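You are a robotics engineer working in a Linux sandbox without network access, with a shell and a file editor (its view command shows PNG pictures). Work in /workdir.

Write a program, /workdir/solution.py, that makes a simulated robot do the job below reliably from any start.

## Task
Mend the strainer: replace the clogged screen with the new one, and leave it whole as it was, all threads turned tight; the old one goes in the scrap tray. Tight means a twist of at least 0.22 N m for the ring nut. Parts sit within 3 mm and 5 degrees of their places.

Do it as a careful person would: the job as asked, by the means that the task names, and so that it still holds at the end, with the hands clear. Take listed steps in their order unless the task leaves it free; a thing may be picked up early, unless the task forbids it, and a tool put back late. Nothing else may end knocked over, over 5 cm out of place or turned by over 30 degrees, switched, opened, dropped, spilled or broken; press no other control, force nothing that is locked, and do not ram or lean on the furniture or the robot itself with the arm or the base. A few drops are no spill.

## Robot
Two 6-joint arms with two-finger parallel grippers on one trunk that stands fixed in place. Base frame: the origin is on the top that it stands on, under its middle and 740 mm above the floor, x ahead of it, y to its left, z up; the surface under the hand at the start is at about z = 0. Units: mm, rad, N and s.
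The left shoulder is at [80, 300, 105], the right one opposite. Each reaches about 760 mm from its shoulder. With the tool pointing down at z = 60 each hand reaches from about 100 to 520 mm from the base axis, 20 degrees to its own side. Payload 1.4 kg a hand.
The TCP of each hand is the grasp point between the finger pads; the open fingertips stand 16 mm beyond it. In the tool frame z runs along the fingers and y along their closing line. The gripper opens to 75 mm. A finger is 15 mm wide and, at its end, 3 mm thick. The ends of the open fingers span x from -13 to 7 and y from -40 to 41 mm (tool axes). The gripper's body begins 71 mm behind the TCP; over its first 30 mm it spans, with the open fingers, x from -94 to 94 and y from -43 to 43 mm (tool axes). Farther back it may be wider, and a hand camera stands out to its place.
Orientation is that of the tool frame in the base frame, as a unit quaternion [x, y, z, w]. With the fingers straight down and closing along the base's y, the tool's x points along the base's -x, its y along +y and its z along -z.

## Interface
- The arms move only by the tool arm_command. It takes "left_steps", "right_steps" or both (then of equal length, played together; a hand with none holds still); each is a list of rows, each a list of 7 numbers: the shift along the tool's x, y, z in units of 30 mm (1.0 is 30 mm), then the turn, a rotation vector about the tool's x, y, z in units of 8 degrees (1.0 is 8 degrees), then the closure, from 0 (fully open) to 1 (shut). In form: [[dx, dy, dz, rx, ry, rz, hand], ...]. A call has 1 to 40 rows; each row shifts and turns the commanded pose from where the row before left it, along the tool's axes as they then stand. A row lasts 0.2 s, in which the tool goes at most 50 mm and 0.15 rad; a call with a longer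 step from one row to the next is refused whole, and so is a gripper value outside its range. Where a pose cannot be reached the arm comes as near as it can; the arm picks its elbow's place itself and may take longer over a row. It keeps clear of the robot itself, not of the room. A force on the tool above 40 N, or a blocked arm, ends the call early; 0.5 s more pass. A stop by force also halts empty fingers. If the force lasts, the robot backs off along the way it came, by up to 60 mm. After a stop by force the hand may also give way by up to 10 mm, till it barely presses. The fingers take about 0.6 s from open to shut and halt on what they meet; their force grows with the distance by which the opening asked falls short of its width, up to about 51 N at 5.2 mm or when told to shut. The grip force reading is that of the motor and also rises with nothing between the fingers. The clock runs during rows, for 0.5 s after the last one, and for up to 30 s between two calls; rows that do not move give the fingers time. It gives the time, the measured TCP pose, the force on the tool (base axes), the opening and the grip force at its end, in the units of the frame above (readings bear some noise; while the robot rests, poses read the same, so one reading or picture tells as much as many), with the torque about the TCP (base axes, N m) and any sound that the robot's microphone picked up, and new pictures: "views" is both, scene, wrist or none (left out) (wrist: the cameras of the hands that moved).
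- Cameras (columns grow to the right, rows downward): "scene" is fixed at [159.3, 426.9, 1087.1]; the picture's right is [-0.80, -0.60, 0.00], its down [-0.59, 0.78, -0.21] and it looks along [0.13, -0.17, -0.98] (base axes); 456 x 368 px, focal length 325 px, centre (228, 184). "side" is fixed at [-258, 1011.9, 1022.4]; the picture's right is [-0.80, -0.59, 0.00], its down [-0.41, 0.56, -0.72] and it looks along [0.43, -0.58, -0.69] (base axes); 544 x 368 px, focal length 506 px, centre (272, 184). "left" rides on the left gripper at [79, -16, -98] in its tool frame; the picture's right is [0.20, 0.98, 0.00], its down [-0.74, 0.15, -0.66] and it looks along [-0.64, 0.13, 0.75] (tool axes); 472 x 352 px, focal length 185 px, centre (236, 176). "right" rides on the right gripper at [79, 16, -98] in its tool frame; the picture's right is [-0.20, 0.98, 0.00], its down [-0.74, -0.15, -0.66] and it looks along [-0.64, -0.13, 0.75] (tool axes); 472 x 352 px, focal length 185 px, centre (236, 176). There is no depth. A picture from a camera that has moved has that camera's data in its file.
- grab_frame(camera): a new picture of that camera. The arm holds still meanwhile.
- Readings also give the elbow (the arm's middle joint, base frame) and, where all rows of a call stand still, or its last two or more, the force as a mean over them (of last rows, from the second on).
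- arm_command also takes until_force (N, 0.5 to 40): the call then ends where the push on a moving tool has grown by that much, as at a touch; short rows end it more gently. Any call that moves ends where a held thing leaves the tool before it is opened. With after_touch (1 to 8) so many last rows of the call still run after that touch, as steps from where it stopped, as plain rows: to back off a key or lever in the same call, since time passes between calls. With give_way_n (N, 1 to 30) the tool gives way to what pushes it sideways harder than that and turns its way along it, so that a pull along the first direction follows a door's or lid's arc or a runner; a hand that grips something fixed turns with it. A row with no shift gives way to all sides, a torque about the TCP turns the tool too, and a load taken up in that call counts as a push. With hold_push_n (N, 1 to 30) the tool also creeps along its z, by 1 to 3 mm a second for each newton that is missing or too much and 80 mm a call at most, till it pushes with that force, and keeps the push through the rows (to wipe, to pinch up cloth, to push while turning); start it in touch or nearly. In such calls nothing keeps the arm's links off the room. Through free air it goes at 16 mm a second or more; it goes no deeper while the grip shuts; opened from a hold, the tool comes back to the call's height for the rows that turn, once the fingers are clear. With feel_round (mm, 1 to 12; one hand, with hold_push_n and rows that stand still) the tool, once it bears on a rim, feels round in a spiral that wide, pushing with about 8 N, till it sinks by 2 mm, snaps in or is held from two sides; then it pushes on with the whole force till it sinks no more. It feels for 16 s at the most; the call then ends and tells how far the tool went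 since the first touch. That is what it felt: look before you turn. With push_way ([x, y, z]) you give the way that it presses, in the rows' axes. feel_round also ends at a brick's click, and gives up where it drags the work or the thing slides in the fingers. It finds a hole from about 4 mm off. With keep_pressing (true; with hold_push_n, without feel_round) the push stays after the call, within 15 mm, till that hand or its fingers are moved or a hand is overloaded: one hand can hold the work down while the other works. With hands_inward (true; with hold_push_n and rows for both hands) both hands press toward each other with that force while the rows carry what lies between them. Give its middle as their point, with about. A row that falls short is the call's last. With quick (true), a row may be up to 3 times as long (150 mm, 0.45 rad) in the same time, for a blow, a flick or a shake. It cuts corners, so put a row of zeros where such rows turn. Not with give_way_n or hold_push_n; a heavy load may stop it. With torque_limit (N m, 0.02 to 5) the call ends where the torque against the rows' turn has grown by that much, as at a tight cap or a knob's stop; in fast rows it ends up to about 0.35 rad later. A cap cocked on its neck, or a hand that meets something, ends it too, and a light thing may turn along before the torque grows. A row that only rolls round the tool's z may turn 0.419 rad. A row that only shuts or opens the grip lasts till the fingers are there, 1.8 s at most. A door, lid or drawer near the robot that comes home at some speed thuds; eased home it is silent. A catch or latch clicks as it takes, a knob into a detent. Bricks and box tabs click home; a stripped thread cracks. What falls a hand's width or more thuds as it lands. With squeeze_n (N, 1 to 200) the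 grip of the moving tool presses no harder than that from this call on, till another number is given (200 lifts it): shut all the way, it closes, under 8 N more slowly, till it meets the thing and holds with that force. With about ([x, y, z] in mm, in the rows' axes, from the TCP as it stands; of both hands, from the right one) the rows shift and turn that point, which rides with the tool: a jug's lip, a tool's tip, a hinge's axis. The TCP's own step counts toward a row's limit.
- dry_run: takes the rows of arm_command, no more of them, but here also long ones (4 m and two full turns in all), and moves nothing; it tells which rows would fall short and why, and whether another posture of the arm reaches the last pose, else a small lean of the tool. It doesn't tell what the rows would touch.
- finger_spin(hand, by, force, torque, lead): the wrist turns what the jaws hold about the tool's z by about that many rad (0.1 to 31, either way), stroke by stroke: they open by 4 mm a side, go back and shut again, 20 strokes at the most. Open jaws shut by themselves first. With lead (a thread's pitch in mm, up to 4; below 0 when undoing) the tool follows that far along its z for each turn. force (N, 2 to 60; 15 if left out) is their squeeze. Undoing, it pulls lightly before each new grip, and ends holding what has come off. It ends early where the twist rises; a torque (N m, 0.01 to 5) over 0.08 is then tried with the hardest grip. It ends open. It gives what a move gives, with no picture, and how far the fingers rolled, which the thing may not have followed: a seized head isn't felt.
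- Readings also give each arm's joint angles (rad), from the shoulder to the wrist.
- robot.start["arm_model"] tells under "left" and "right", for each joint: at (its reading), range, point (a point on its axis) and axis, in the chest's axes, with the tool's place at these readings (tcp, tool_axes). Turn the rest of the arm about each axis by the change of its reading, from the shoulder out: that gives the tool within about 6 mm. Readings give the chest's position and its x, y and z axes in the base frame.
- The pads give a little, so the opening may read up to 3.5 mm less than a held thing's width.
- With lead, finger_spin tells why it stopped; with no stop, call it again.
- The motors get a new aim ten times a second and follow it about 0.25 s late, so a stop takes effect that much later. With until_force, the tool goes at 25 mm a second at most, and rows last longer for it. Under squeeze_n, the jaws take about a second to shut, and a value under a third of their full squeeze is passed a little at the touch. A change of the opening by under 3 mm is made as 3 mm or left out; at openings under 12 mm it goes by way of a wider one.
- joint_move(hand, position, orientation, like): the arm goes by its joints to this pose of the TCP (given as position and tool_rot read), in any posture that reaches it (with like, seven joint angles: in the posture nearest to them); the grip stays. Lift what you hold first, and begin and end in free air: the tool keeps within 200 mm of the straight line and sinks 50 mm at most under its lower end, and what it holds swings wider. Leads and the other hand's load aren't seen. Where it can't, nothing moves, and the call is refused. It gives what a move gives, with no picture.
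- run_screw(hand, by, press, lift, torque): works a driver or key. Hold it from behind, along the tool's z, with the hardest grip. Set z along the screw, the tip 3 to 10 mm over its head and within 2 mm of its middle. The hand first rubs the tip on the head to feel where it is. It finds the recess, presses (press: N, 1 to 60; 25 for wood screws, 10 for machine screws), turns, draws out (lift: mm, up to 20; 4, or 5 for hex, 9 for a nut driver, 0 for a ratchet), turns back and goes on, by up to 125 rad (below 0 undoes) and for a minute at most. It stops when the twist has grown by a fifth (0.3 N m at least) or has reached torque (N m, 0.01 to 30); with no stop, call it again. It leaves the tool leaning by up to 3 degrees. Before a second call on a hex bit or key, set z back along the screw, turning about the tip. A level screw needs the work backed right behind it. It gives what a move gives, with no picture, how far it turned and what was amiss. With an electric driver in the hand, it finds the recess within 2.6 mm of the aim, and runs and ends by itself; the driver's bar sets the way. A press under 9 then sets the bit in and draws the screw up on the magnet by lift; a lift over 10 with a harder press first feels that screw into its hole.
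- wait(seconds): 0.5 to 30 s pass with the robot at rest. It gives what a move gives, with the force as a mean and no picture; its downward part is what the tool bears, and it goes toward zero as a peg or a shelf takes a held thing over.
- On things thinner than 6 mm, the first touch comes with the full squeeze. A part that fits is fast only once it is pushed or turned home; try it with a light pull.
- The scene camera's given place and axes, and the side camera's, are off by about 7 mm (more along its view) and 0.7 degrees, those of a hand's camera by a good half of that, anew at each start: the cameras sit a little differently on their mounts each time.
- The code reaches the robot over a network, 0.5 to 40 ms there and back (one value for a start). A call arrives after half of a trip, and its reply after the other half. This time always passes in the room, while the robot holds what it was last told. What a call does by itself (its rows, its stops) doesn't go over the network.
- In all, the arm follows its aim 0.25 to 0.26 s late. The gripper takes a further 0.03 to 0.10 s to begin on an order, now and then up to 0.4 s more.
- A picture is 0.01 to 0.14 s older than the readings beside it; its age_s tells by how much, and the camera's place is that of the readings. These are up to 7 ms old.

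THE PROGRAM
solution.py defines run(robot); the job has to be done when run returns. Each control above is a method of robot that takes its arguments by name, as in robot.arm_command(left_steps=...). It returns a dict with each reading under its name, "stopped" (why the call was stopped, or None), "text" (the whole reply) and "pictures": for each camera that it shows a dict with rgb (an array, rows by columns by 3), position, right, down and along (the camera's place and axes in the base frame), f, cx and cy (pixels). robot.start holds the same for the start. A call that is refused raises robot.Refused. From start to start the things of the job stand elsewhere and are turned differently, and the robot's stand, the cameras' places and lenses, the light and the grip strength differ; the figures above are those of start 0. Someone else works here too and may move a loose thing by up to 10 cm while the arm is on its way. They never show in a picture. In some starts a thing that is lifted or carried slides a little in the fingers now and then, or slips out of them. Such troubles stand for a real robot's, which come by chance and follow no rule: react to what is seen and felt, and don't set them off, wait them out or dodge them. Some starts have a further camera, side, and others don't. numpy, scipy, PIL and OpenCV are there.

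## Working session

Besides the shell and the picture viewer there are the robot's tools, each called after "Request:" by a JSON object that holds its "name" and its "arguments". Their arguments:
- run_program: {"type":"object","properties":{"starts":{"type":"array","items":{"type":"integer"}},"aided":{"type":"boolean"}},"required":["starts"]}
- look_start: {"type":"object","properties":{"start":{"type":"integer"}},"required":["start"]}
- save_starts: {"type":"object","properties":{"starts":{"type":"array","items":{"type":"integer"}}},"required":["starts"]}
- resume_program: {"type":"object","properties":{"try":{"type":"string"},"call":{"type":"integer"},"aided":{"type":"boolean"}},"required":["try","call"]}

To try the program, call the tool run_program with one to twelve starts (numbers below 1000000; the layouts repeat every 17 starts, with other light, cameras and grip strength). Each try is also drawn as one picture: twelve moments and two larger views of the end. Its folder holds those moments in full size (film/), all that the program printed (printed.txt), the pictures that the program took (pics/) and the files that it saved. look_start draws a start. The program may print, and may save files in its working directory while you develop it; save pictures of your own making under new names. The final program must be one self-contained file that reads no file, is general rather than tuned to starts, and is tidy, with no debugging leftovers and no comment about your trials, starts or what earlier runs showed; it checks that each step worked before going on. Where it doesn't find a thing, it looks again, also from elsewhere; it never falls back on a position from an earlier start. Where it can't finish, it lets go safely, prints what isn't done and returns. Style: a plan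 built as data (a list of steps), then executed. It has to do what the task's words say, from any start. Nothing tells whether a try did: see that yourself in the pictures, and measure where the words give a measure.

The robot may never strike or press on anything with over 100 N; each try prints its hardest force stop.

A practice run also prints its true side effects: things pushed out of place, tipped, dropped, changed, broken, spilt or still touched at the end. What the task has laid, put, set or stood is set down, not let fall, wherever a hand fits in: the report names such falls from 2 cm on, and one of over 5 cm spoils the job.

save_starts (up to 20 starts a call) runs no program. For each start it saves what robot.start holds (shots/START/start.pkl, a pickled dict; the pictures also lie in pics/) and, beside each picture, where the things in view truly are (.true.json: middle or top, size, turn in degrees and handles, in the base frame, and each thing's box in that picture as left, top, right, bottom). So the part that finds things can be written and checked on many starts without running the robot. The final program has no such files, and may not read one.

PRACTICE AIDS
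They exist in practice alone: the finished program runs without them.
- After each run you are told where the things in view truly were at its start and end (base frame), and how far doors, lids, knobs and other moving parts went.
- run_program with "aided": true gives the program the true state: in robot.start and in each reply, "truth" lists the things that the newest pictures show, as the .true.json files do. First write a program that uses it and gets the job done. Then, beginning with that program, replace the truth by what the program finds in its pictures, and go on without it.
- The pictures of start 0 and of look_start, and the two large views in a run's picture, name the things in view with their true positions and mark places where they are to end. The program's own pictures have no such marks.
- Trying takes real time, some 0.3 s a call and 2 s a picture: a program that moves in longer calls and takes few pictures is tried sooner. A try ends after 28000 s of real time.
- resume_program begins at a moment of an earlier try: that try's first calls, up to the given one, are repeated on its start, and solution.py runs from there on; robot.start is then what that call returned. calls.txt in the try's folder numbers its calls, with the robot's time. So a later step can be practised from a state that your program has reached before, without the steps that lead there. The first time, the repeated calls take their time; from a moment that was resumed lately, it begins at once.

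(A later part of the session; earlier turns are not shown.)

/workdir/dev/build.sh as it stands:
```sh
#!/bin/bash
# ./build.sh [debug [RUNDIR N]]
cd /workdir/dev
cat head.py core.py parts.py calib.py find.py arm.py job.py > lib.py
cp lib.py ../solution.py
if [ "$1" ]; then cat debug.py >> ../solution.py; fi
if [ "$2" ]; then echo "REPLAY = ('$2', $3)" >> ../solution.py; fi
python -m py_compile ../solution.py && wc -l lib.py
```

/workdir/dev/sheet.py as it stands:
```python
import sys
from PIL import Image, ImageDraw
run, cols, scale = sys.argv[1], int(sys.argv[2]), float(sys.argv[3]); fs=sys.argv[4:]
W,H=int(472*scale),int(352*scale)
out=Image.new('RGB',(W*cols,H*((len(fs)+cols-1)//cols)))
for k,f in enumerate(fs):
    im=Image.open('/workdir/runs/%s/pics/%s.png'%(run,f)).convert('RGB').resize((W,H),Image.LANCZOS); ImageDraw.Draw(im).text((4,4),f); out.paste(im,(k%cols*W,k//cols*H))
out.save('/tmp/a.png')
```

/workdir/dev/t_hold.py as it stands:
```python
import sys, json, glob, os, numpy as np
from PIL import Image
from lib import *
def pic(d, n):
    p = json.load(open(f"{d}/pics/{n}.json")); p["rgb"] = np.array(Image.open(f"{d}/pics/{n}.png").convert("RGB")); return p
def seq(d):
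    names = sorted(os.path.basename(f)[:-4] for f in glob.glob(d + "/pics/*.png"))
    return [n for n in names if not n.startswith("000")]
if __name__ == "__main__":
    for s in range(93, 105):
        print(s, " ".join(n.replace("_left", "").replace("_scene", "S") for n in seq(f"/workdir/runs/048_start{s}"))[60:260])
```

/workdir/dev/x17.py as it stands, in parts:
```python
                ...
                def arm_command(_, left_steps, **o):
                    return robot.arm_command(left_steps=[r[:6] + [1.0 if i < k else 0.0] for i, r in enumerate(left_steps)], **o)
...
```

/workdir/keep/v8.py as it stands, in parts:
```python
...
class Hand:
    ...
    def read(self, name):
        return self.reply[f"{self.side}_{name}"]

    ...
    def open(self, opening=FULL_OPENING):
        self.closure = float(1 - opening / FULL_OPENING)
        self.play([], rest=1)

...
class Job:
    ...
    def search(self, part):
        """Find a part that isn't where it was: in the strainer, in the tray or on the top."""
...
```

Request:
{"name": "run_program", "arguments": {"starts": [116,110,112,115], "aided": true}}

```text
start 116: the program ran to its end; ended at 475 s after 318 calls; force stops 0; side effects: none; picture: runs/052_start116/film.png
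truly, at the start (base frame, mm): screen middle [281.0, 480.0, 39.0], turned -62.0 degrees; strainer bowl middle [300.0, 350.0, 93.0], turned -90.0 degrees; ring nut middle [300.0, 350.0, 62.0], turned -90.0 degrees; clogged screen middle [300.0, 350.0, 83.0], turned -90.0 degrees; scrap tray top [300.0, 80.0, 4.0], turned -90.0 degrees; leaflet middle [565.0, 243.0, 133.0], turned -99.0 degrees; scrap tray middle [300.0, 80.0, 20.0], turned -90.0 degrees
truly, at the end (base frame, mm): screen middle [301.0, 350.0, 83.0], turned -115.0 degrees; strainer bowl middle [300.0, 351.0, 93.0], turned -88.0 degrees; ring nut middle [300.0, 350.0, 62.0], turned -30.0 degrees; clogged screen middle [300.0, 87.0, 43.0], turned -147.0 degrees; scrap tray top [300.0, 80.0, 4.0], turned -90.0 degrees
as found peak 0.41, afterwards 0.08: 0.19 0.36 0.41 0.10 0.05 0.06 0.07 0.06 0.10 0.04 0.07 0.05 0.08 0.05
as left  peak 0.47, afterwards 0.09: 0.06 0.22 0.36 0.47 0.16 0.13 0.05 0.08 0.12 0.08 0.11 0.08 0.10 0.09

start 110: the program ran to its end; ended at 480 s after 314 calls; force stops 0; side effects: none; picture: runs/052_start110/film.png
truly, at the start (base frame, mm): screen middle [375.0, 291.0, 39.0], turned -64.0 degrees; strainer bowl middle [354.0, 71.0, 93.0], turned -135.0 degrees; ring nut middle [354.0, 71.0, 62.0], turned -135.0 degrees; clogged screen middle [354.0, 71.0, 83.0], turned -135.0 degrees; scrap tray top [163.0, -120.0, 4.0], turned -135.0 degrees; scrap tray middle [163.0, -120.0, 20.0], turned -135.0 degrees; leaflet middle [507.0, -137.0, 133.0], turned -148.0 degrees
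truly, at the end (base frame, mm): screen middle [353.0, 71.0, 83.0], turned -99.0 degrees; strainer bowl middle [353.0, 71.0, 93.0], turned -138.0 degrees; ring nut middle [354.0, 71.0, 62.0], turned -81.0 degrees; clogged screen middle [162.0, -84.0, 43.0], turned -171.0 degrees; scrap tray top [163.0, -120.0, 4.0], turned -135.0 degrees; scrap tray middle [163.0, -120.0, 20.0], turned -135.0 degrees
as found peak 0.37, afterwards 0.07: 0.10 0.23 0.35 0.37 0.08 0.06 0.04 0.07 0.03 0.04 0.04 0.02 0.04 -0.01
as left  peak 0.60, afterwards 0.12: 0.24 0.21 0.38 0.60 0.41 0.10 0.09 0.10 0.08 0.10 0.10 0.05 0.11 0.11

start 112: the program ran to its end; ended at 491 s after 321 calls; force stops 0; side effects: none; picture: runs/052_start112/film.png
truly, at the start (base frame, mm): screen middle [225.0, 97.0, 39.0], turned 178.0 degrees; strainer bowl middle [350.0, 150.0, 93.0], turned -90.0 degrees; ring nut middle [350.0, 150.0, 62.0], turned -90.0 degrees; clogged screen middle [350.0, 150.0, 83.0], turned -90.0 degrees; scrap tray top [350.0, -120.0, 4.0], turned -90.0 degrees; leaflet middle [535.0, 266.0, 133.0], turned -78.0 degrees; scrap tray middle [350.0, -120.0, 20.0], turned -90.0 degrees
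truly, at the end (base frame, mm): screen middle [350.0, 150.0, 83.0], turned -160.0 degrees; strainer bowl middle [350.0, 150.0, 93.0], turned -87.0 degrees; ring nut middle [350.0, 150.0, 62.0], turned -28.0 degrees; clogged screen middle [335.0, -84.0, 43.0], turned -117.0 degrees; scrap tray top [350.0, -120.0, 4.0], turned -90.0 degrees
as found peak 0.41, afterwards 0.08: 0.16 0.28 0.41 0.41 0.14 0.11 0.11 0.05 0.05 0.05 0.10 0.08 0.04 0.09
as left  peak 0.53, afterwards 0.07: 0.15 0.30 0.47 0.53 0.45 0.10 0.08 0.08 0.09 0.12 0.10 0.09 0.08 0.05

start 115: the program ran to its end; ended at 481 s after 314 calls; force stops 0; side effects: none; picture: runs/052_start115/film.png
truly, at the start (base frame, mm): screen middle [216.0, 383.0, 39.0], turned -86.0 degrees; strainer bowl middle [200.0, 200.0, 93.0], turned -90.0 degrees; ring nut middle [200.0, 200.0, 62.0], turned -90.0 degrees; clogged screen middle [200.0, 200.0, 83.0], turned -90.0 degrees; scrap tray top [200.0, -70.0, 4.0], turned -90.0 degrees; leaflet middle [450.0, 302.0, 133.0], turned -95.0 degrees; scrap tray middle [200.0, -70.0, 20.0], turned -90.0 degrees
truly, at the end (base frame, mm): screen middle [200.0, 201.0, 83.0], turned -153.0 degrees; strainer bowl middle [200.0, 200.0, 93.0], turned -87.0 degrees; ring nut middle [200.0, 200.0, 62.0], turned -28.0 degrees; clogged screen middle [194.0, -60.0, 43.0], turned -118.0 degrees; scrap tray top [200.0, -70.0, 4.0], turned -90.0 degrees
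as found peak 0.35, afterwards 0.06: 0.19 0.27 0.35 0.06 0.10 0.05 0.13 0.03 0.03 0.08 0.05 0.03 0.09 0.08
as left  peak 0.49, afterwards 0.08: 0.07 0.15 0.32 0.49 0.48 0.28 0.08 0.09 0.11 0.12 0.09 0.05 0.08 0.04
```

```bash
cd /workdir/dev; ./build.sh; cmp ../solution.py ../keep/v8.py && echo same
```

```text
1515 lib.py
same
```

Request:
{"name": "run_program", "arguments": {"starts": [117,118,119,120,121,122,123,124,125,126,127,128]}}

```text
start 117: the program ran to its end; ended at 419 s after 248 calls; force stops 0; side effects: none; picture: runs/053_start117/film.png
truly, at the start (base frame, mm): screen middle [151.0, 190.0, 39.0], turned 90.0 degrees; strainer bowl middle [300.0, 100.0, 93.0], turned -90.0 degrees; ring nut middle [300.0, 100.0, 62.0], turned -90.0 degrees; clogged screen middle [300.0, 100.0, 83.0], turned -90.0 degrees; scrap tray top [300.0, -170.0, 4.0], turned -90.0 degrees; scrap tray middle [300.0, -170.0, 20.0], turned -90.0 degrees; leaflet middle [542.0, 148.0, 133.0], turned -106.0 degrees
truly, at the end (base frame, mm): screen middle [300.0, 100.0, 83.0], turned 74.0 degrees; strainer bowl middle [300.0, 100.0, 93.0], turned -154.0 degrees; ring nut middle [300.0, 100.0, 62.0], turned -79.0 degrees; clogged screen middle [290.0, -125.0, 43.0], turned -112.0 degrees; scrap tray top [300.0, -170.0, 4.0], turned -90.0 degrees
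The strainer is mended.

start 118: the program ran to its end; ended at 379 s after 241 calls; force stops 0; side effects: none; picture: runs/053_start118/film.png
truly, at the start (base frame, mm): screen middle [343.0, 569.0, 39.0], turned -174.0 degrees; strainer bowl middle [300.0, 350.0, 93.0], turned -90.0 degrees; ring nut middle [300.0, 350.0, 62.0], turned -90.0 degrees; clogged screen middle [300.0, 350.0, 83.0], turned -90.0 degrees; scrap tray top [300.0, 80.0, 4.0], turned -90.0 degrees; leaflet middle [507.0, 456.0, 133.0], turned -81.0 degrees; scrap tray middle [300.0, 80.0, 20.0], turned -90.0 degrees
truly, at the end (base frame, mm): screen middle [300.0, 350.0, 83.0], turned 155.0 degrees; strainer bowl middle [306.0, 481.0, 29.0], turned -136.0 degrees; ring nut middle [309.0, 478.0, 30.0], turned -163.0 degrees; clogged screen middle [304.0, 89.0, 43.0], turned -143.0 degrees; scrap tray top [300.0, 80.0, 4.0], turned -90.0 degrees
put the bowl and its nut back: the bowl slipped out of the fingers
set the bowl and its nut aside: the bowl isn't found where it can be taken
set the bowl and its nut aside: the bowl isn't found where it can be taken
set the bowl and its nut aside: the bowl isn't found where it can be taken
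set the bowl and its nut aside: the bowl isn't found where it can be taken
set the bowl and its nut aside: the bowl isn't found where it can be taken
Not done: set the bowl and its nut aside; put the bowl and its nut back; see that the new screen is under the bowl; turn the ring nut tight

start 119: the program ran to its end; ended at 401 s after 245 calls; force stops 0; side effects: none; picture: runs/053_start119/film.png
truly, at the start (base frame, mm): screen middle [351.0, 609.0, 39.0], turned 78.0 degrees; strainer bowl middle [300.0, 350.0, 93.0], turned -90.0 degrees; ring nut middle [300.0, 350.0, 62.0], turned -90.0 degrees; clogged screen middle [300.0, 350.0, 83.0], turned -90.0 degrees; scrap tray top [300.0, 80.0, 4.0], turned -90.0 degrees; leaflet middle [524.0, 349.0, 133.0], turned -89.0 degrees; scrap tray middle [300.0, 80.0, 20.0], turned -90.0 degrees
truly, at the end (base frame, mm): screen middle [301.0, 350.0, 83.0], turned 41.0 degrees; strainer bowl middle [301.0, 350.0, 93.0], turned -93.0 degrees; ring nut middle [300.0, 350.0, 62.0], turned -76.0 degrees; clogged screen middle [302.0, 79.0, 43.0], turned -144.0 degrees; scrap tray top [300.0, 80.0, 4.0], turned -90.0 degrees
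The strainer is mended.

start 120: the program ran to its end; ended at 404 s after 251 calls; force stops 0; side effects: none; picture: runs/053_start120/film.png
truly, at the start (base frame, mm): screen middle [258.0, 465.0, 39.0], turned -41.0 degrees; strainer bowl middle [300.0, 350.0, 93.0], turned -90.0 degrees; ring nut middle [300.0, 350.0, 62.0], turned -90.0 degrees; clogged screen middle [300.0, 350.0, 83.0], turned -90.0 degrees; scrap tray top [300.0, 80.0, 4.0], turned -90.0 degrees; leaflet middle [572.0, 245.0, 133.0], turned -81.0 degrees; scrap tray middle [300.0, 80.0, 20.0], turned -90.0 degrees
truly, at the end (base frame, mm): screen middle [300.0, 350.0, 83.0], turned -116.0 degrees; strainer bowl middle [301.0, 350.0, 93.0], turned -90.0 degrees; ring nut middle [300.0, 350.0, 62.0], turned -79.0 degrees; clogged screen middle [303.0, 79.0, 43.0], turned -141.0 degrees; scrap tray top [300.0, 80.0, 4.0], turned -90.0 degrees
The strainer is mended.

start 121: the program ran to its end; ended at 408 s after 250 calls; force stops 0; side effects: none; picture: runs/053_start121/film.png
truly, at the start (base frame, mm): screen middle [285.0, 219.0, 39.0], turned -17.0 degrees; strainer bowl middle [250.0, 50.0, 93.0], turned -90.0 degrees; ring nut middle [250.0, 50.0, 62.0], turned -90.0 degrees; clogged screen middle [250.0, 50.0, 83.0], turned -90.0 degrees; scrap tray top [250.0, -220.0, 4.0], turned -90.0 degrees; scrap tray middle [250.0, -220.0, 20.0], turned -90.0 degrees; leaflet middle [554.0, 55.0, 133.0], turned -94.0 degrees
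truly, at the end (base frame, mm): screen middle [250.0, 50.0, 83.0], turned -50.0 degrees; strainer bowl middle [250.0, 50.0, 93.0], turned -91.0 degrees; ring nut middle [250.0, 50.0, 62.0], turned -80.0 degrees; clogged screen middle [234.0, -179.0, 43.0], turned -108.0 degrees; scrap tray middle [250.0, -220.0, 20.0], turned -90.0 degrees
The strainer is mended.

start 122: the program ran to its end; ended at 436 s after 275 calls; force stops 0; side effects: none; picture: runs/053_start122/film.png
truly, at the start (base frame, mm): screen middle [365.0, 133.0, 39.0], turned 100.0 degrees; strainer bowl middle [300.0, 100.0, 93.0], turned -90.0 degrees; ring nut middle [300.0, 100.0, 62.0], turned -90.0 degrees; clogged screen middle [300.0, 100.0, 83.0], turned -90.0 degrees; scrap tray top [300.0, -170.0, 4.0], turned -90.0 degrees; scrap tray middle [300.0, -170.0, 20.0], turned -90.0 degrees; leaflet middle [551.0, 41.0, 133.0], turned -88.0 degrees
truly, at the end (base frame, mm): screen middle [300.0, 100.0, 83.0], turned 65.0 degrees; strainer bowl middle [300.0, 100.0, 93.0], turned -90.0 degrees; ring nut middle [300.0, 100.0, 62.0], turned -88.0 degrees; clogged screen middle [286.0, -128.0, 43.0], turned -112.0 degrees; scrap tray top [300.0, -170.0, 4.0], turned -90.0 degrees
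put the clogged screen in the scrap tray: the clogged screen didn't reach the floor of the tray
The strainer is mended.

start 123: the program ran to its end; ended at 418 s after 250 calls; force stops 0; side effects: none; picture: runs/053_start123/film.png
truly, at the start (base frame, mm): screen middle [246.0, 191.0, 39.0], turned -163.0 degrees; strainer bowl middle [250.0, 50.0, 93.0], turned -90.0 degrees; ring nut middle [250.0, 50.0, 62.0], turned -90.0 degrees; clogged screen middle [250.0, 50.0, 83.0], turned -90.0 degrees; scrap tray top [250.0, -220.0, 4.0], turned -90.0 degrees; scrap tray middle [250.0, -220.0, 20.0], turned -90.0 degrees; leaflet middle [479.0, -21.0, 133.0], turned -99.0 degrees
truly, at the end (base frame, mm): screen middle [250.0, 50.0, 83.0], turned -161.0 degrees; strainer bowl middle [250.0, 50.0, 93.0], turned -92.0 degrees; ring nut middle [250.0, 50.0, 62.0], turned -87.0 degrees; clogged screen middle [232.0, -178.0, 43.0], turned -107.0 degrees; scrap tray top [250.0, -220.0, 4.0], turned -90.0 degrees; scrap tray middle [250.0, -220.0, 20.0], turned -90.0 degrees
The strainer is mended.

start 124: the program ran to its end; ended at 414 s after 250 calls; force stops 0; side effects: none; picture: runs/053_start124/film.png
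truly, at the start (base frame, mm): screen middle [228.0, 156.0, 39.0], turned 127.0 degrees; strainer bowl middle [350.0, 50.0, 93.0], turned -90.0 degrees; ring nut middle [350.0, 50.0, 62.0], turned -90.0 degrees; clogged screen middle [350.0, 50.0, 83.0], turned -90.0 degrees; scrap tray top [350.0, -220.0, 4.0], turned -90.0 degrees; scrap tray middle [350.0, -220.0, 20.0], turned -90.0 degrees; leaflet middle [578.0, 77.0, 133.0], turned -82.0 degrees
truly, at the end (base frame, mm): screen middle [350.0, 51.0, 83.0], turned 126.0 degrees; strainer bowl middle [350.0, 50.0, 93.0], turned -104.0 degrees; ring nut middle [350.0, 50.0, 62.0], turned -78.0 degrees; clogged screen middle [336.0, -177.0, 43.0], turned -108.0 degrees; scrap tray top [350.0, -220.0, 4.0], turned -90.0 degrees
The strainer is mended.

start 125: the program ran to its end; ended at 401 s after 240 calls; force stops 0; side effects: none; picture: runs/053_start125/film.png
truly, at the start (base frame, mm): screen middle [302.0, 438.0, 39.0], turned 49.0 degrees; strainer bowl middle [250.0, 300.0, 93.0], turned -90.0 degrees; ring nut middle [250.0, 300.0, 62.0], turned -90.0 degrees; clogged screen middle [250.0, 300.0, 83.0], turned -90.0 degrees; scrap tray top [250.0, 30.0, 4.0], turned -90.0 degrees; leaflet middle [482.0, 403.0, 133.0], turned -101.0 degrees; scrap tray middle [250.0, 30.0, 20.0], turned -90.0 degrees
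truly, at the end (base frame, mm): screen middle [250.0, 300.0, 83.0], turned 17.0 degrees; strainer bowl middle [250.0, 300.0, 93.0], turned -90.0 degrees; ring nut middle [250.0, 300.0, 62.0], turned -80.0 degrees; clogged screen middle [259.0, 29.0, 43.0], turned -143.0 degrees; scrap tray top [250.0, 30.0, 4.0], turned -90.0 degrees
The strainer is mended.

start 126: the program ran to its end; ended at 401 s after 241 calls; force stops 0; side effects: none; picture: runs/053_start126/film.png
truly, at the start (base frame, mm): screen middle [265.0, 469.0, 39.0], turned -157.0 degrees; strainer bowl middle [300.0, 200.0, 93.0], turned -90.0 degrees; ring nut middle [300.0, 200.0, 62.0], turned -90.0 degrees; clogged screen middle [300.0, 200.0, 83.0], turned -90.0 degrees; scrap tray top [300.0, -70.0, 4.0], turned -90.0 degrees; leaflet middle [582.0, 228.0, 133.0], turned -92.0 degrees; scrap tray middle [300.0, -70.0, 20.0], turned -90.0 degrees
truly, at the end (base frame, mm): screen middle [300.0, 200.0, 83.0], turned 144.0 degrees; strainer bowl middle [300.0, 200.0, 93.0], turned -91.0 degrees; ring nut middle [300.0, 200.0, 62.0], turned -67.0 degrees; clogged screen middle [287.0, -41.0, 43.0], turned -126.0 degrees; scrap tray top [300.0, -70.0, 4.0], turned -90.0 degrees
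The strainer is mended.

start 127: the program ran to its end; ended at 408 s after 251 calls; force stops 0; side effects: none; picture: runs/053_start127/film.png
truly, at the start (base frame, mm): screen middle [375.0, 291.0, 39.0], turned -64.0 degrees; strainer bowl middle [354.0, 71.0, 93.0], turned -135.0 degrees; ring nut middle [354.0, 71.0, 62.0], turned -135.0 degrees; clogged screen middle [354.0, 71.0, 83.0], turned -135.0 degrees; scrap tray top [163.0, -120.0, 4.0], turned -135.0 degrees; scrap tray middle [163.0, -120.0, 20.0], turned -135.0 degrees; leaflet middle [507.0, -135.0, 133.0], turned -148.0 degrees
truly, at the end (base frame, mm): screen middle [353.0, 72.0, 83.0], turned -102.0 degrees; strainer bowl middle [354.0, 71.0, 93.0], turned -136.0 degrees; ring nut middle [354.0, 71.0, 62.0], turned -125.0 degrees; clogged screen middle [160.0, -96.0, 43.0], turned -174.0 degrees; scrap tray top [163.0, -120.0, 4.0], turned -135.0 degrees; scrap tray middle [163.0, -120.0, 20.0], turned -135.0 degrees
The strainer is mended.

start 128: the program ran to its end; ended at 419 s after 255 calls; force stops 0; side effects: none; picture: runs/053_start128/film.png
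truly, at the start (base frame, mm): screen middle [101.0, 146.0, 39.0], turned -59.0 degrees; strainer bowl middle [300.0, 100.0, 93.0], turned -90.0 degrees; ring nut middle [300.0, 100.0, 62.0], turned -90.0 degrees; clogged screen middle [300.0, 100.0, 83.0], turned -90.0 degrees; scrap tray top [300.0, -170.0, 4.0], turned -90.0 degrees; scrap tray middle [300.0, -170.0, 20.0], turned -90.0 degrees; leaflet middle [526.0, 62.0, 133.0], turned -91.0 degrees
truly, at the end (base frame, mm): screen middle [299.0, 101.0, 83.0], turned 1.0 degrees; strainer bowl middle [300.0, 100.0, 93.0], turned -89.0 degrees; ring nut middle [300.0, 100.0, 62.0], turned -85.0 degrees; clogged screen middle [279.0, -128.0, 43.0], turned -111.0 degrees; scrap tray top [300.0, -170.0, 4.0], turned -90.0 degrees
The strainer is mended.
```

```bash
cd /workdir/dev; python - <<'E'
from t_hold import *
for s in (118,122):
    print(s, " ".join(n.replace("_left", "").replace("_scene", "S") for n in seq(f"/workdir/runs/053_start{s}"))[:260])
E
OMP_NUM_THREADS=1 python t_hold3.py 053 | tr -s ' '; sed -n 88,135p ../runs/053_start122/calls.txt | tr '\n' ';' | sed 's/ s arm_command/a/g; s/ s grab_frame/g/g'
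```

```text
118 001S 009S 011 014 016 019 020S 022 024 087S 089 097 099 112 113S 115 124S 125 144S 145S 148 150 154 159 161 170 185 186S 188 190 194 203 205S 207 209S 211 213S 215 217 219S 221 223S 225 227S 229 231 233S 235 237S 239 241S 243 245 247S 249 251S 253 255S 257 259
122 001S 009S 012 014 017 019 020S 022 024 086S 088 095 097 109 110S 112 120S 121 127 139 142S 145 147 150 157S 158 174S 175S 178 180 183 188 190 196 211 212S 214 216 219 224 226 243 257 258 260 262 312
053_start117 097:51/20/0.97 099:51/20/0.95 188:45/19/0.95 193:51/19/0.97 195:51/19/0.97 214:50/19/0.95 233:45/11/0.85 
053_start118 097:48/19/1.00 099:48/19/0.98 194:45/19/0.98 
053_start119 095:49/20/1.00 097:50/19/0.97 186:44/19/0.97 190:47/18/1.00 193:47/19/1.00 213:47/19/1.00 232:46/11/0.77 
053_start120 093:48/19/0.98 095:47/19/1.00 185:45/20/0.70 193:52/19/1.00 195:52/19/0.98 215:51/20/0.98 234:46/11/0.80 
053_start121 097:51/19/0.97 099:51/19/0.95 191:45/19/0.93 195:50/18/0.98 198:50/20/0.95 217:50/20/0.93 237:49/10/0.85 
053_start122 095:51/20/0.93 097:50/19/0.95 219:46/20/0.93 224:49/18/0.95 226:49/18/0.92 243:49/20/0.98 262:50/10/0.80 
053_start123 095:50/18/0.95 097:50/19/1.00 188:45/19/0.97 193:51/19/0.98 195:50/19/0.98 215:50/20/0.97 236:50/9/0.93 
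053_start124 096:51/19/0.97 098:51/19/0.97 186:43/19/0.98 192:50/19/0.97 194:51/19/0.97 215:51/20/1.00 235:45/10/0.90 
053_start125 094:49/19/0.97 096:49/20/0.97 182:45/19/0.98 186:48/19/0.98 189:48/19/0.98 209:48/19/0.98 227:47/9/0.98 
053_start126 095:49/14/0.98 097:49/14/0.97 184:43/14/0.95 188:49/15/0.95 191:49/15/0.98 209:49/15/1.00 228:49/9/0.95 
053_start127 096:52/20/0.97 098:52/20/0.98 188:45/19/1.00 193:51/19/0.98 196:51/19/0.98 215:51/20/0.98 235:49/10/0.95 
053_start128 096:50/19/0.98 098:50/19/1.00 194:45/20/0.98 199:52/20/0.98 201:52/20/1.00 219:51/21/1.00 240:49/10/0.81 
88 164.3g;89 165.6a;90 166.3a;91 169.5a;92 171.6a;93 172.9a;94 176.1a;95 176.1g;96 176.2g;97 177.4a;98 178.3a;99 179.2a;100 180.1a;101 185.1a;102 185.1g;103 186.0a;104 187.0a;105 187.9a;106 188.8a;107 189.7a;108 190.6a;109 191.5a;110 192.2a;111 193.3a;112 195.1a;113 195.1g;114 196.1a;115 196.1g;116 197.1a;117 198.7a;118 198.7g;119 199.9a;120 199.9g;121 201.1a;122 201.9a;123 201.9g;124 202.7a;125 203.4a;126 206.8a;127 208.1a;128 212.9a;129 212.9g;130 213.0g;131 214.2a;132 215.1a;133 216.0a;134 216.9a;135 217.8a;
```

View /workdir/runs/053_start118/film.png

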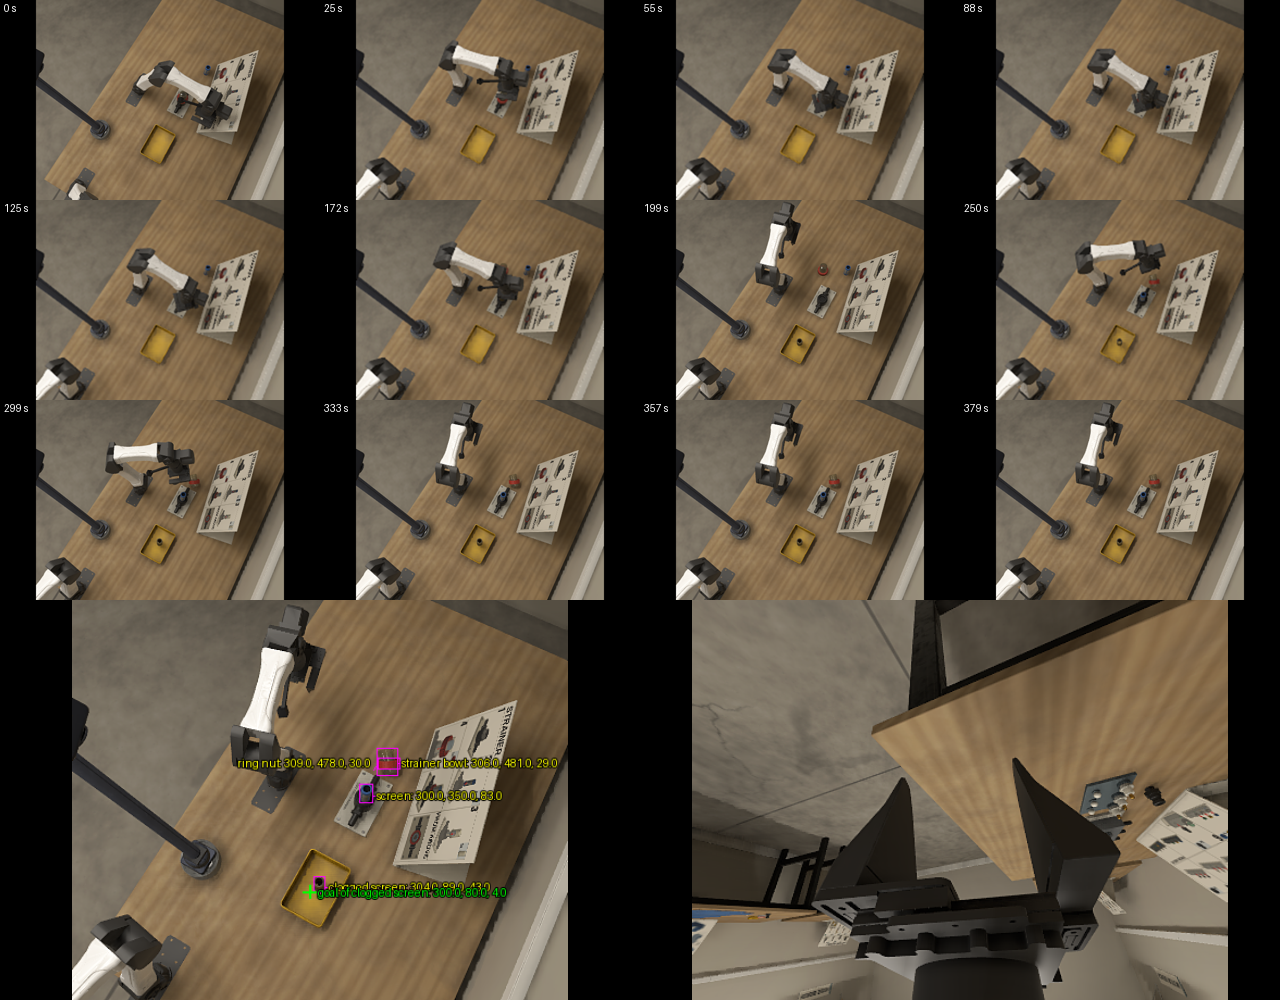

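```bash
cd /workdir/dev; python sheet.py 053_start122 3 1 120_scene 121_left 127_left 139_left 157_scene 158_left; sed -n 100,150p ../runs/053_start122/calls.txt | tr '\n' ';' | sed 's/ s arm_command/a/g; s/ s grab_frame/g/g'
```

```text
100 180.1a;101 185.1a;102 185.1g;103 186.0a;104 187.0a;105 187.9a;106 188.8a;107 189.7a;108 190.6a;109 191.5a;110 192.2a;111 193.3a;112 195.1a;113 195.1g;114 196.1a;115 196.1g;116 197.1a;117 198.7a;118 198.7g;119 199.9a;120 199.9g;121 201.1a;122 201.9a;123 201.9g;124 202.7a;125 203.4a;126 206.8a;127 208.1a;128 212.9a;129 212.9g;130 213.0g;131 214.2a;132 215.1a;133 216.0a;134 216.9a;135 217.8a;136 218.7a;137 219.6a;138 220.6a;139 221.5a;140 222.4a;141 223.1a;142 224.0a;143 225.7a;144 233.8a;145 233.8g;146 233.8g;147 234.8a;148 240.5a;149 240.5g;150 241.7a;
```

View /tmp/a.png

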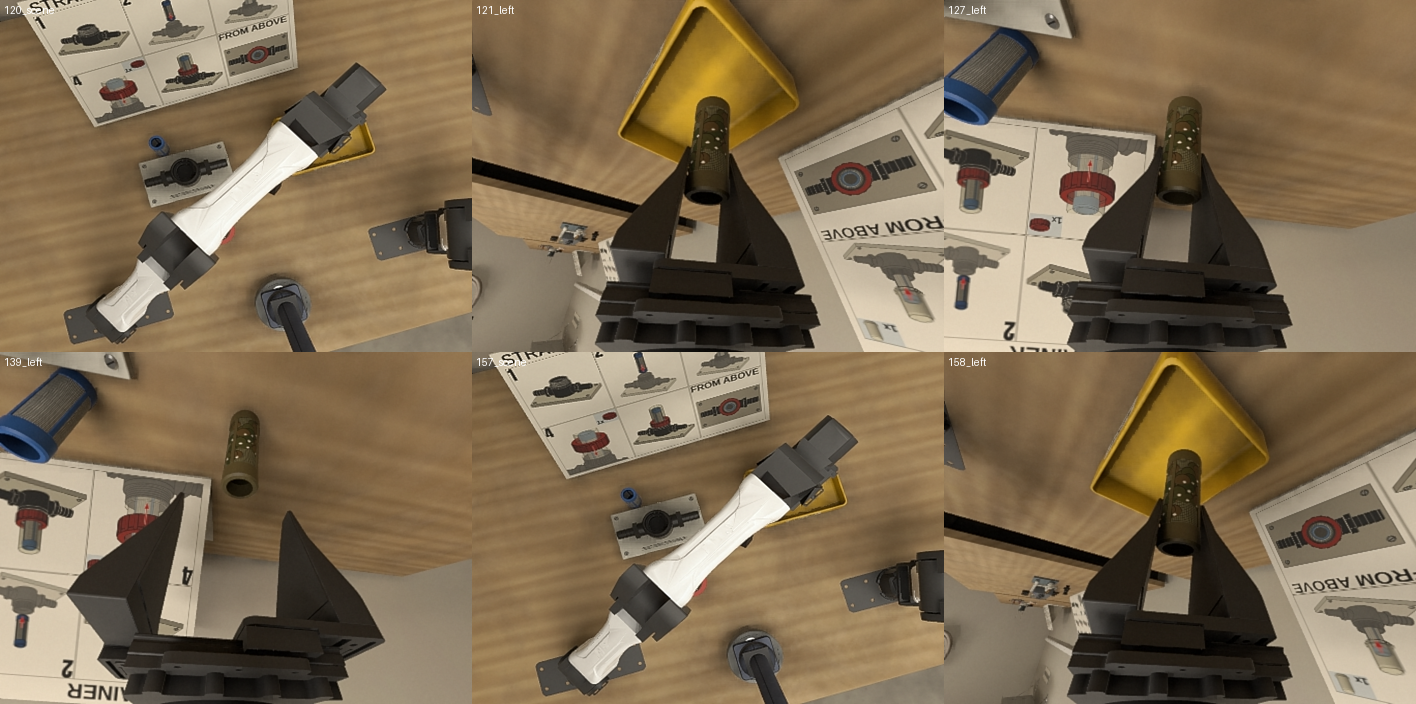

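```bash
cd /workdir; cat > solution.py <<'E'
def run(robot):
    s = robot.start
    print(s["left_position"], s["left_force"], s["left_joint angles"], s["stopped"])
    import numpy as np
    from scipy.spatial.transform import Rotation
    R = Rotation.from_quat(s["left_tool_rot"]).as_matrix()
    step = R.T @ [0, 0, -4 / 30]
    for k in range(7):
        r = robot.arm_command(left_steps=[[*step.tolist(), 0, 0, 0, 1.0], [0] * 6 + [1.0]])
        print(r["left_position"], r["left_force"], r["stopped"])
E
```

```text
(no output)
```

Request:
{"name": "resume_program", "arguments": {"try": "053_start122", "call": 97}}

```text
start 122: the program ran to its end; ended at 184 s after 7 calls; force stops 0; side effects: filter screen old is still touched; picture: runs/054_start122/film.png
truly, at the start (base frame, mm): screen middle [365.0, 133.0, 39.0], turned 100.0 degrees; strainer bowl middle [300.0, 100.0, 93.0], turned -90.0 degrees; ring nut middle [300.0, 100.0, 62.0], turned -90.0 degrees; clogged screen middle [300.0, 100.0, 83.0], turned -90.0 degrees; scrap tray top [300.0, -170.0, 4.0], turned -90.0 degrees; scrap tray middle [300.0, -170.0, 20.0], turned -90.0 degrees; leaflet middle [551.0, 41.0, 133.0], turned -88.0 degrees
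truly, at the end (base frame, mm): screen middle [365.0, 133.0, 39.0], turned 100.0 degrees; strainer bowl middle [171.0, 73.0, 35.0], turned -115.0 degrees; ring nut middle [171.0, 72.0, 10.0], turned -80.0 degrees; clogged screen middle [288.0, -128.0, 47.0], turned -112.0 degrees; scrap tray middle [300.0, -170.0, 20.0], turned -90.0 degrees; leaflet middle [551.0, 41.0, 133.0], turned -88.0 degrees
[283.2, -145.1, 98.0] [2.1, -3.9, 2.0] [1.11, 0.71, 0.0, 0.979, 1.042, 1.58, -0.01] None
[282.9, -144.5, 94.6] [1.3, -1.7, 0.9] None
[282.8, -144.0, 89.9] [2.3, -2.3, 0.8] None
[283.0, -144.7, 87.2] [1.4, -2.1, 0.5] None
[282.6, -144.2, 82.1] [0.2, -2.6, 1.1] None
[282.0, -144.1, 77.5] [1.3, -2.5, 0.1] None
[281.6, -145.2, 75.0] [-4.1, 7.5, -2.6] None
[282.3, -145.5, 74.9] [0.2, -1.9, 0.7] None
```

Request:
{"name": "resume_program", "arguments": {"try": "053_start122", "call": 100}}

```text
start 122: the program ran to its end; ended at 187 s after 7 calls; force stops 0; side effects: filter screen old is still touched; picture: runs/055_start122/film.png
truly, at the start (base frame, mm): screen middle [365.0, 133.0, 39.0], turned 100.0 degrees; strainer bowl middle [300.0, 100.0, 93.0], turned -90.0 degrees; ring nut middle [300.0, 100.0, 62.0], turned -90.0 degrees; clogged screen middle [300.0, 100.0, 83.0], turned -90.0 degrees; scrap tray top [300.0, -170.0, 4.0], turned -90.0 degrees; scrap tray middle [300.0, -170.0, 20.0], turned -90.0 degrees; leaflet middle [551.0, 41.0, 133.0], turned -88.0 degrees
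truly, at the end (base frame, mm): screen middle [365.0, 133.0, 39.0], turned 100.0 degrees; strainer bowl middle [171.0, 73.0, 35.0], turned -115.0 degrees; ring nut middle [171.0, 72.0, 10.0], turned -80.0 degrees; clogged screen middle [287.0, -131.0, 43.0], turned -112.0 degrees; scrap tray top [300.0, -170.0, 4.0], turned -90.0 degrees; scrap tray middle [300.0, -170.0, 20.0], turned -90.0 degrees; leaflet middle [551.0, 41.0, 133.0], turned -88.0 degrees
[280.8, -146.1, 92.3] [0.5, -0.6, 1.4] [1.115, 0.7, 0.0, 1.021, 1.007, 1.581, -0.009] None
[280.2, -146.5, 87.2] [1.2, -0.3, -0.6] None
[281.0, -146.5, 83.8] [1.4, -0.5, 0.8] None
[281.0, -146.7, 79.8] [1.3, -0.3, 0.7] None
[280.4, -146.5, 74.0] [0.1, -1.1, 0.2] None
[280.7, -146.9, 71.0] [1.9, -1.0, -0.1] None
[280.8, -146.8, 70.5] [2.1, -4.2, 3.1] None
[281.2, -148.3, 70.6] [1.0, -1.9, 3.6] None
```

Request:
{"name": "resume_program", "arguments": {"try": "053_start122", "call": 98}}

```text
start 122: the program ran to its end; ended at 185 s after 7 calls; force stops 0; side effects: filter screen old is still touched; picture: runs/056_start122/film.png
truly, at the start (base frame, mm): screen middle [365.0, 133.0, 39.0], turned 100.0 degrees; strainer bowl middle [300.0, 100.0, 93.0], turned -90.0 degrees; ring nut middle [300.0, 100.0, 62.0], turned -90.0 degrees; clogged screen middle [300.0, 100.0, 83.0], turned -90.0 degrees; scrap tray top [300.0, -170.0, 4.0], turned -90.0 degrees; scrap tray middle [300.0, -170.0, 20.0], turned -90.0 degrees; leaflet middle [551.0, 41.0, 133.0], turned -88.0 degrees
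truly, at the end (base frame, mm): screen middle [365.0, 133.0, 39.0], turned 100.0 degrees; strainer bowl middle [171.0, 73.0, 35.0], turned -115.0 degrees; ring nut middle [171.0, 72.0, 10.0], turned -80.0 degrees; clogged screen middle [286.0, -127.0, 43.0], turned -112.0 degrees; scrap tray top [300.0, -170.0, 4.0], turned -90.0 degrees; scrap tray middle [300.0, -170.0, 20.0], turned -90.0 degrees; leaflet middle [551.0, 41.0, 133.0], turned -88.0 degrees
[281.5, -144.4, 94.4] [1.4, -2.4, 1.4] [1.112, 0.702, 0.0, 1.007, 1.025, 1.581, -0.01] None
[281.3, -144.2, 90.1] [1.4, -2.5, 1.2] None
[281.6, -144.6, 85.6] [2.5, -2.4, 1.7] None
[281.3, -144.4, 81.3] [1.4, -2.7, -0.3] None
[281.1, -144.4, 77.4] [1.0, -2.6, 1.4] None
[281.0, -145.0, 73.9] [1.7, -3.5, 1.3] None
[280.9, -145.3, 70.6] [0.4, -3.1, 0.7] None
[280.8, -145.1, 70.1] [-1.6, 3.3, -1.2] None
```

```bash
cd /workdir; cp keep/v8.py solution.py; cmp solution.py runs/053_start128/solution.py && cmp solution.py runs/051_start105/solution.py && echo "identical to the tested program"
python - <<'E'
import ast, re
src = open('solution.py').read(); t = ast.parse(src)
names = [n.name for n in ast.walk(t) if isinstance(n, (ast.FunctionDef, ast.ClassDef))]
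names += [x.id for n in t.body if isinstance(n, ast.Assign) for tg in n.targets for x in ast.walk(tg) if isinstance(x, ast.Name)]
print("unused:", [n for n in names if len(re.findall(r'\b%s\b' % n, src)) < 2 and n not in ("run", "__init__")])
print("file/debug use:", re.findall(r'(?<![.\w])(?<!def )open\(|pickle|truth|imwrite|np\.load|FAULT|TODO|sleep', src))
print("prints:", [l.strip() for l in src.splitlines() if 'print(' in l])
print([l.strip() for l in src.splitlines() if re.search(r'(#|""").*\b(trial|run \d|start \d|earlier|debug)', l, re.I)])
E
```

```text
identical to the tested program
unused: []
file/debug use: []
prints: ['print(f"{step.name}: {trouble}")', 'print("Not done:", "; ".join(s.name for s in dict.fromkeys([failed, *PLAN[index:-1]])))', 'print("The strainer is mended.")']
['# redo: the earlier steps to go through again before a step is tried anew']
```

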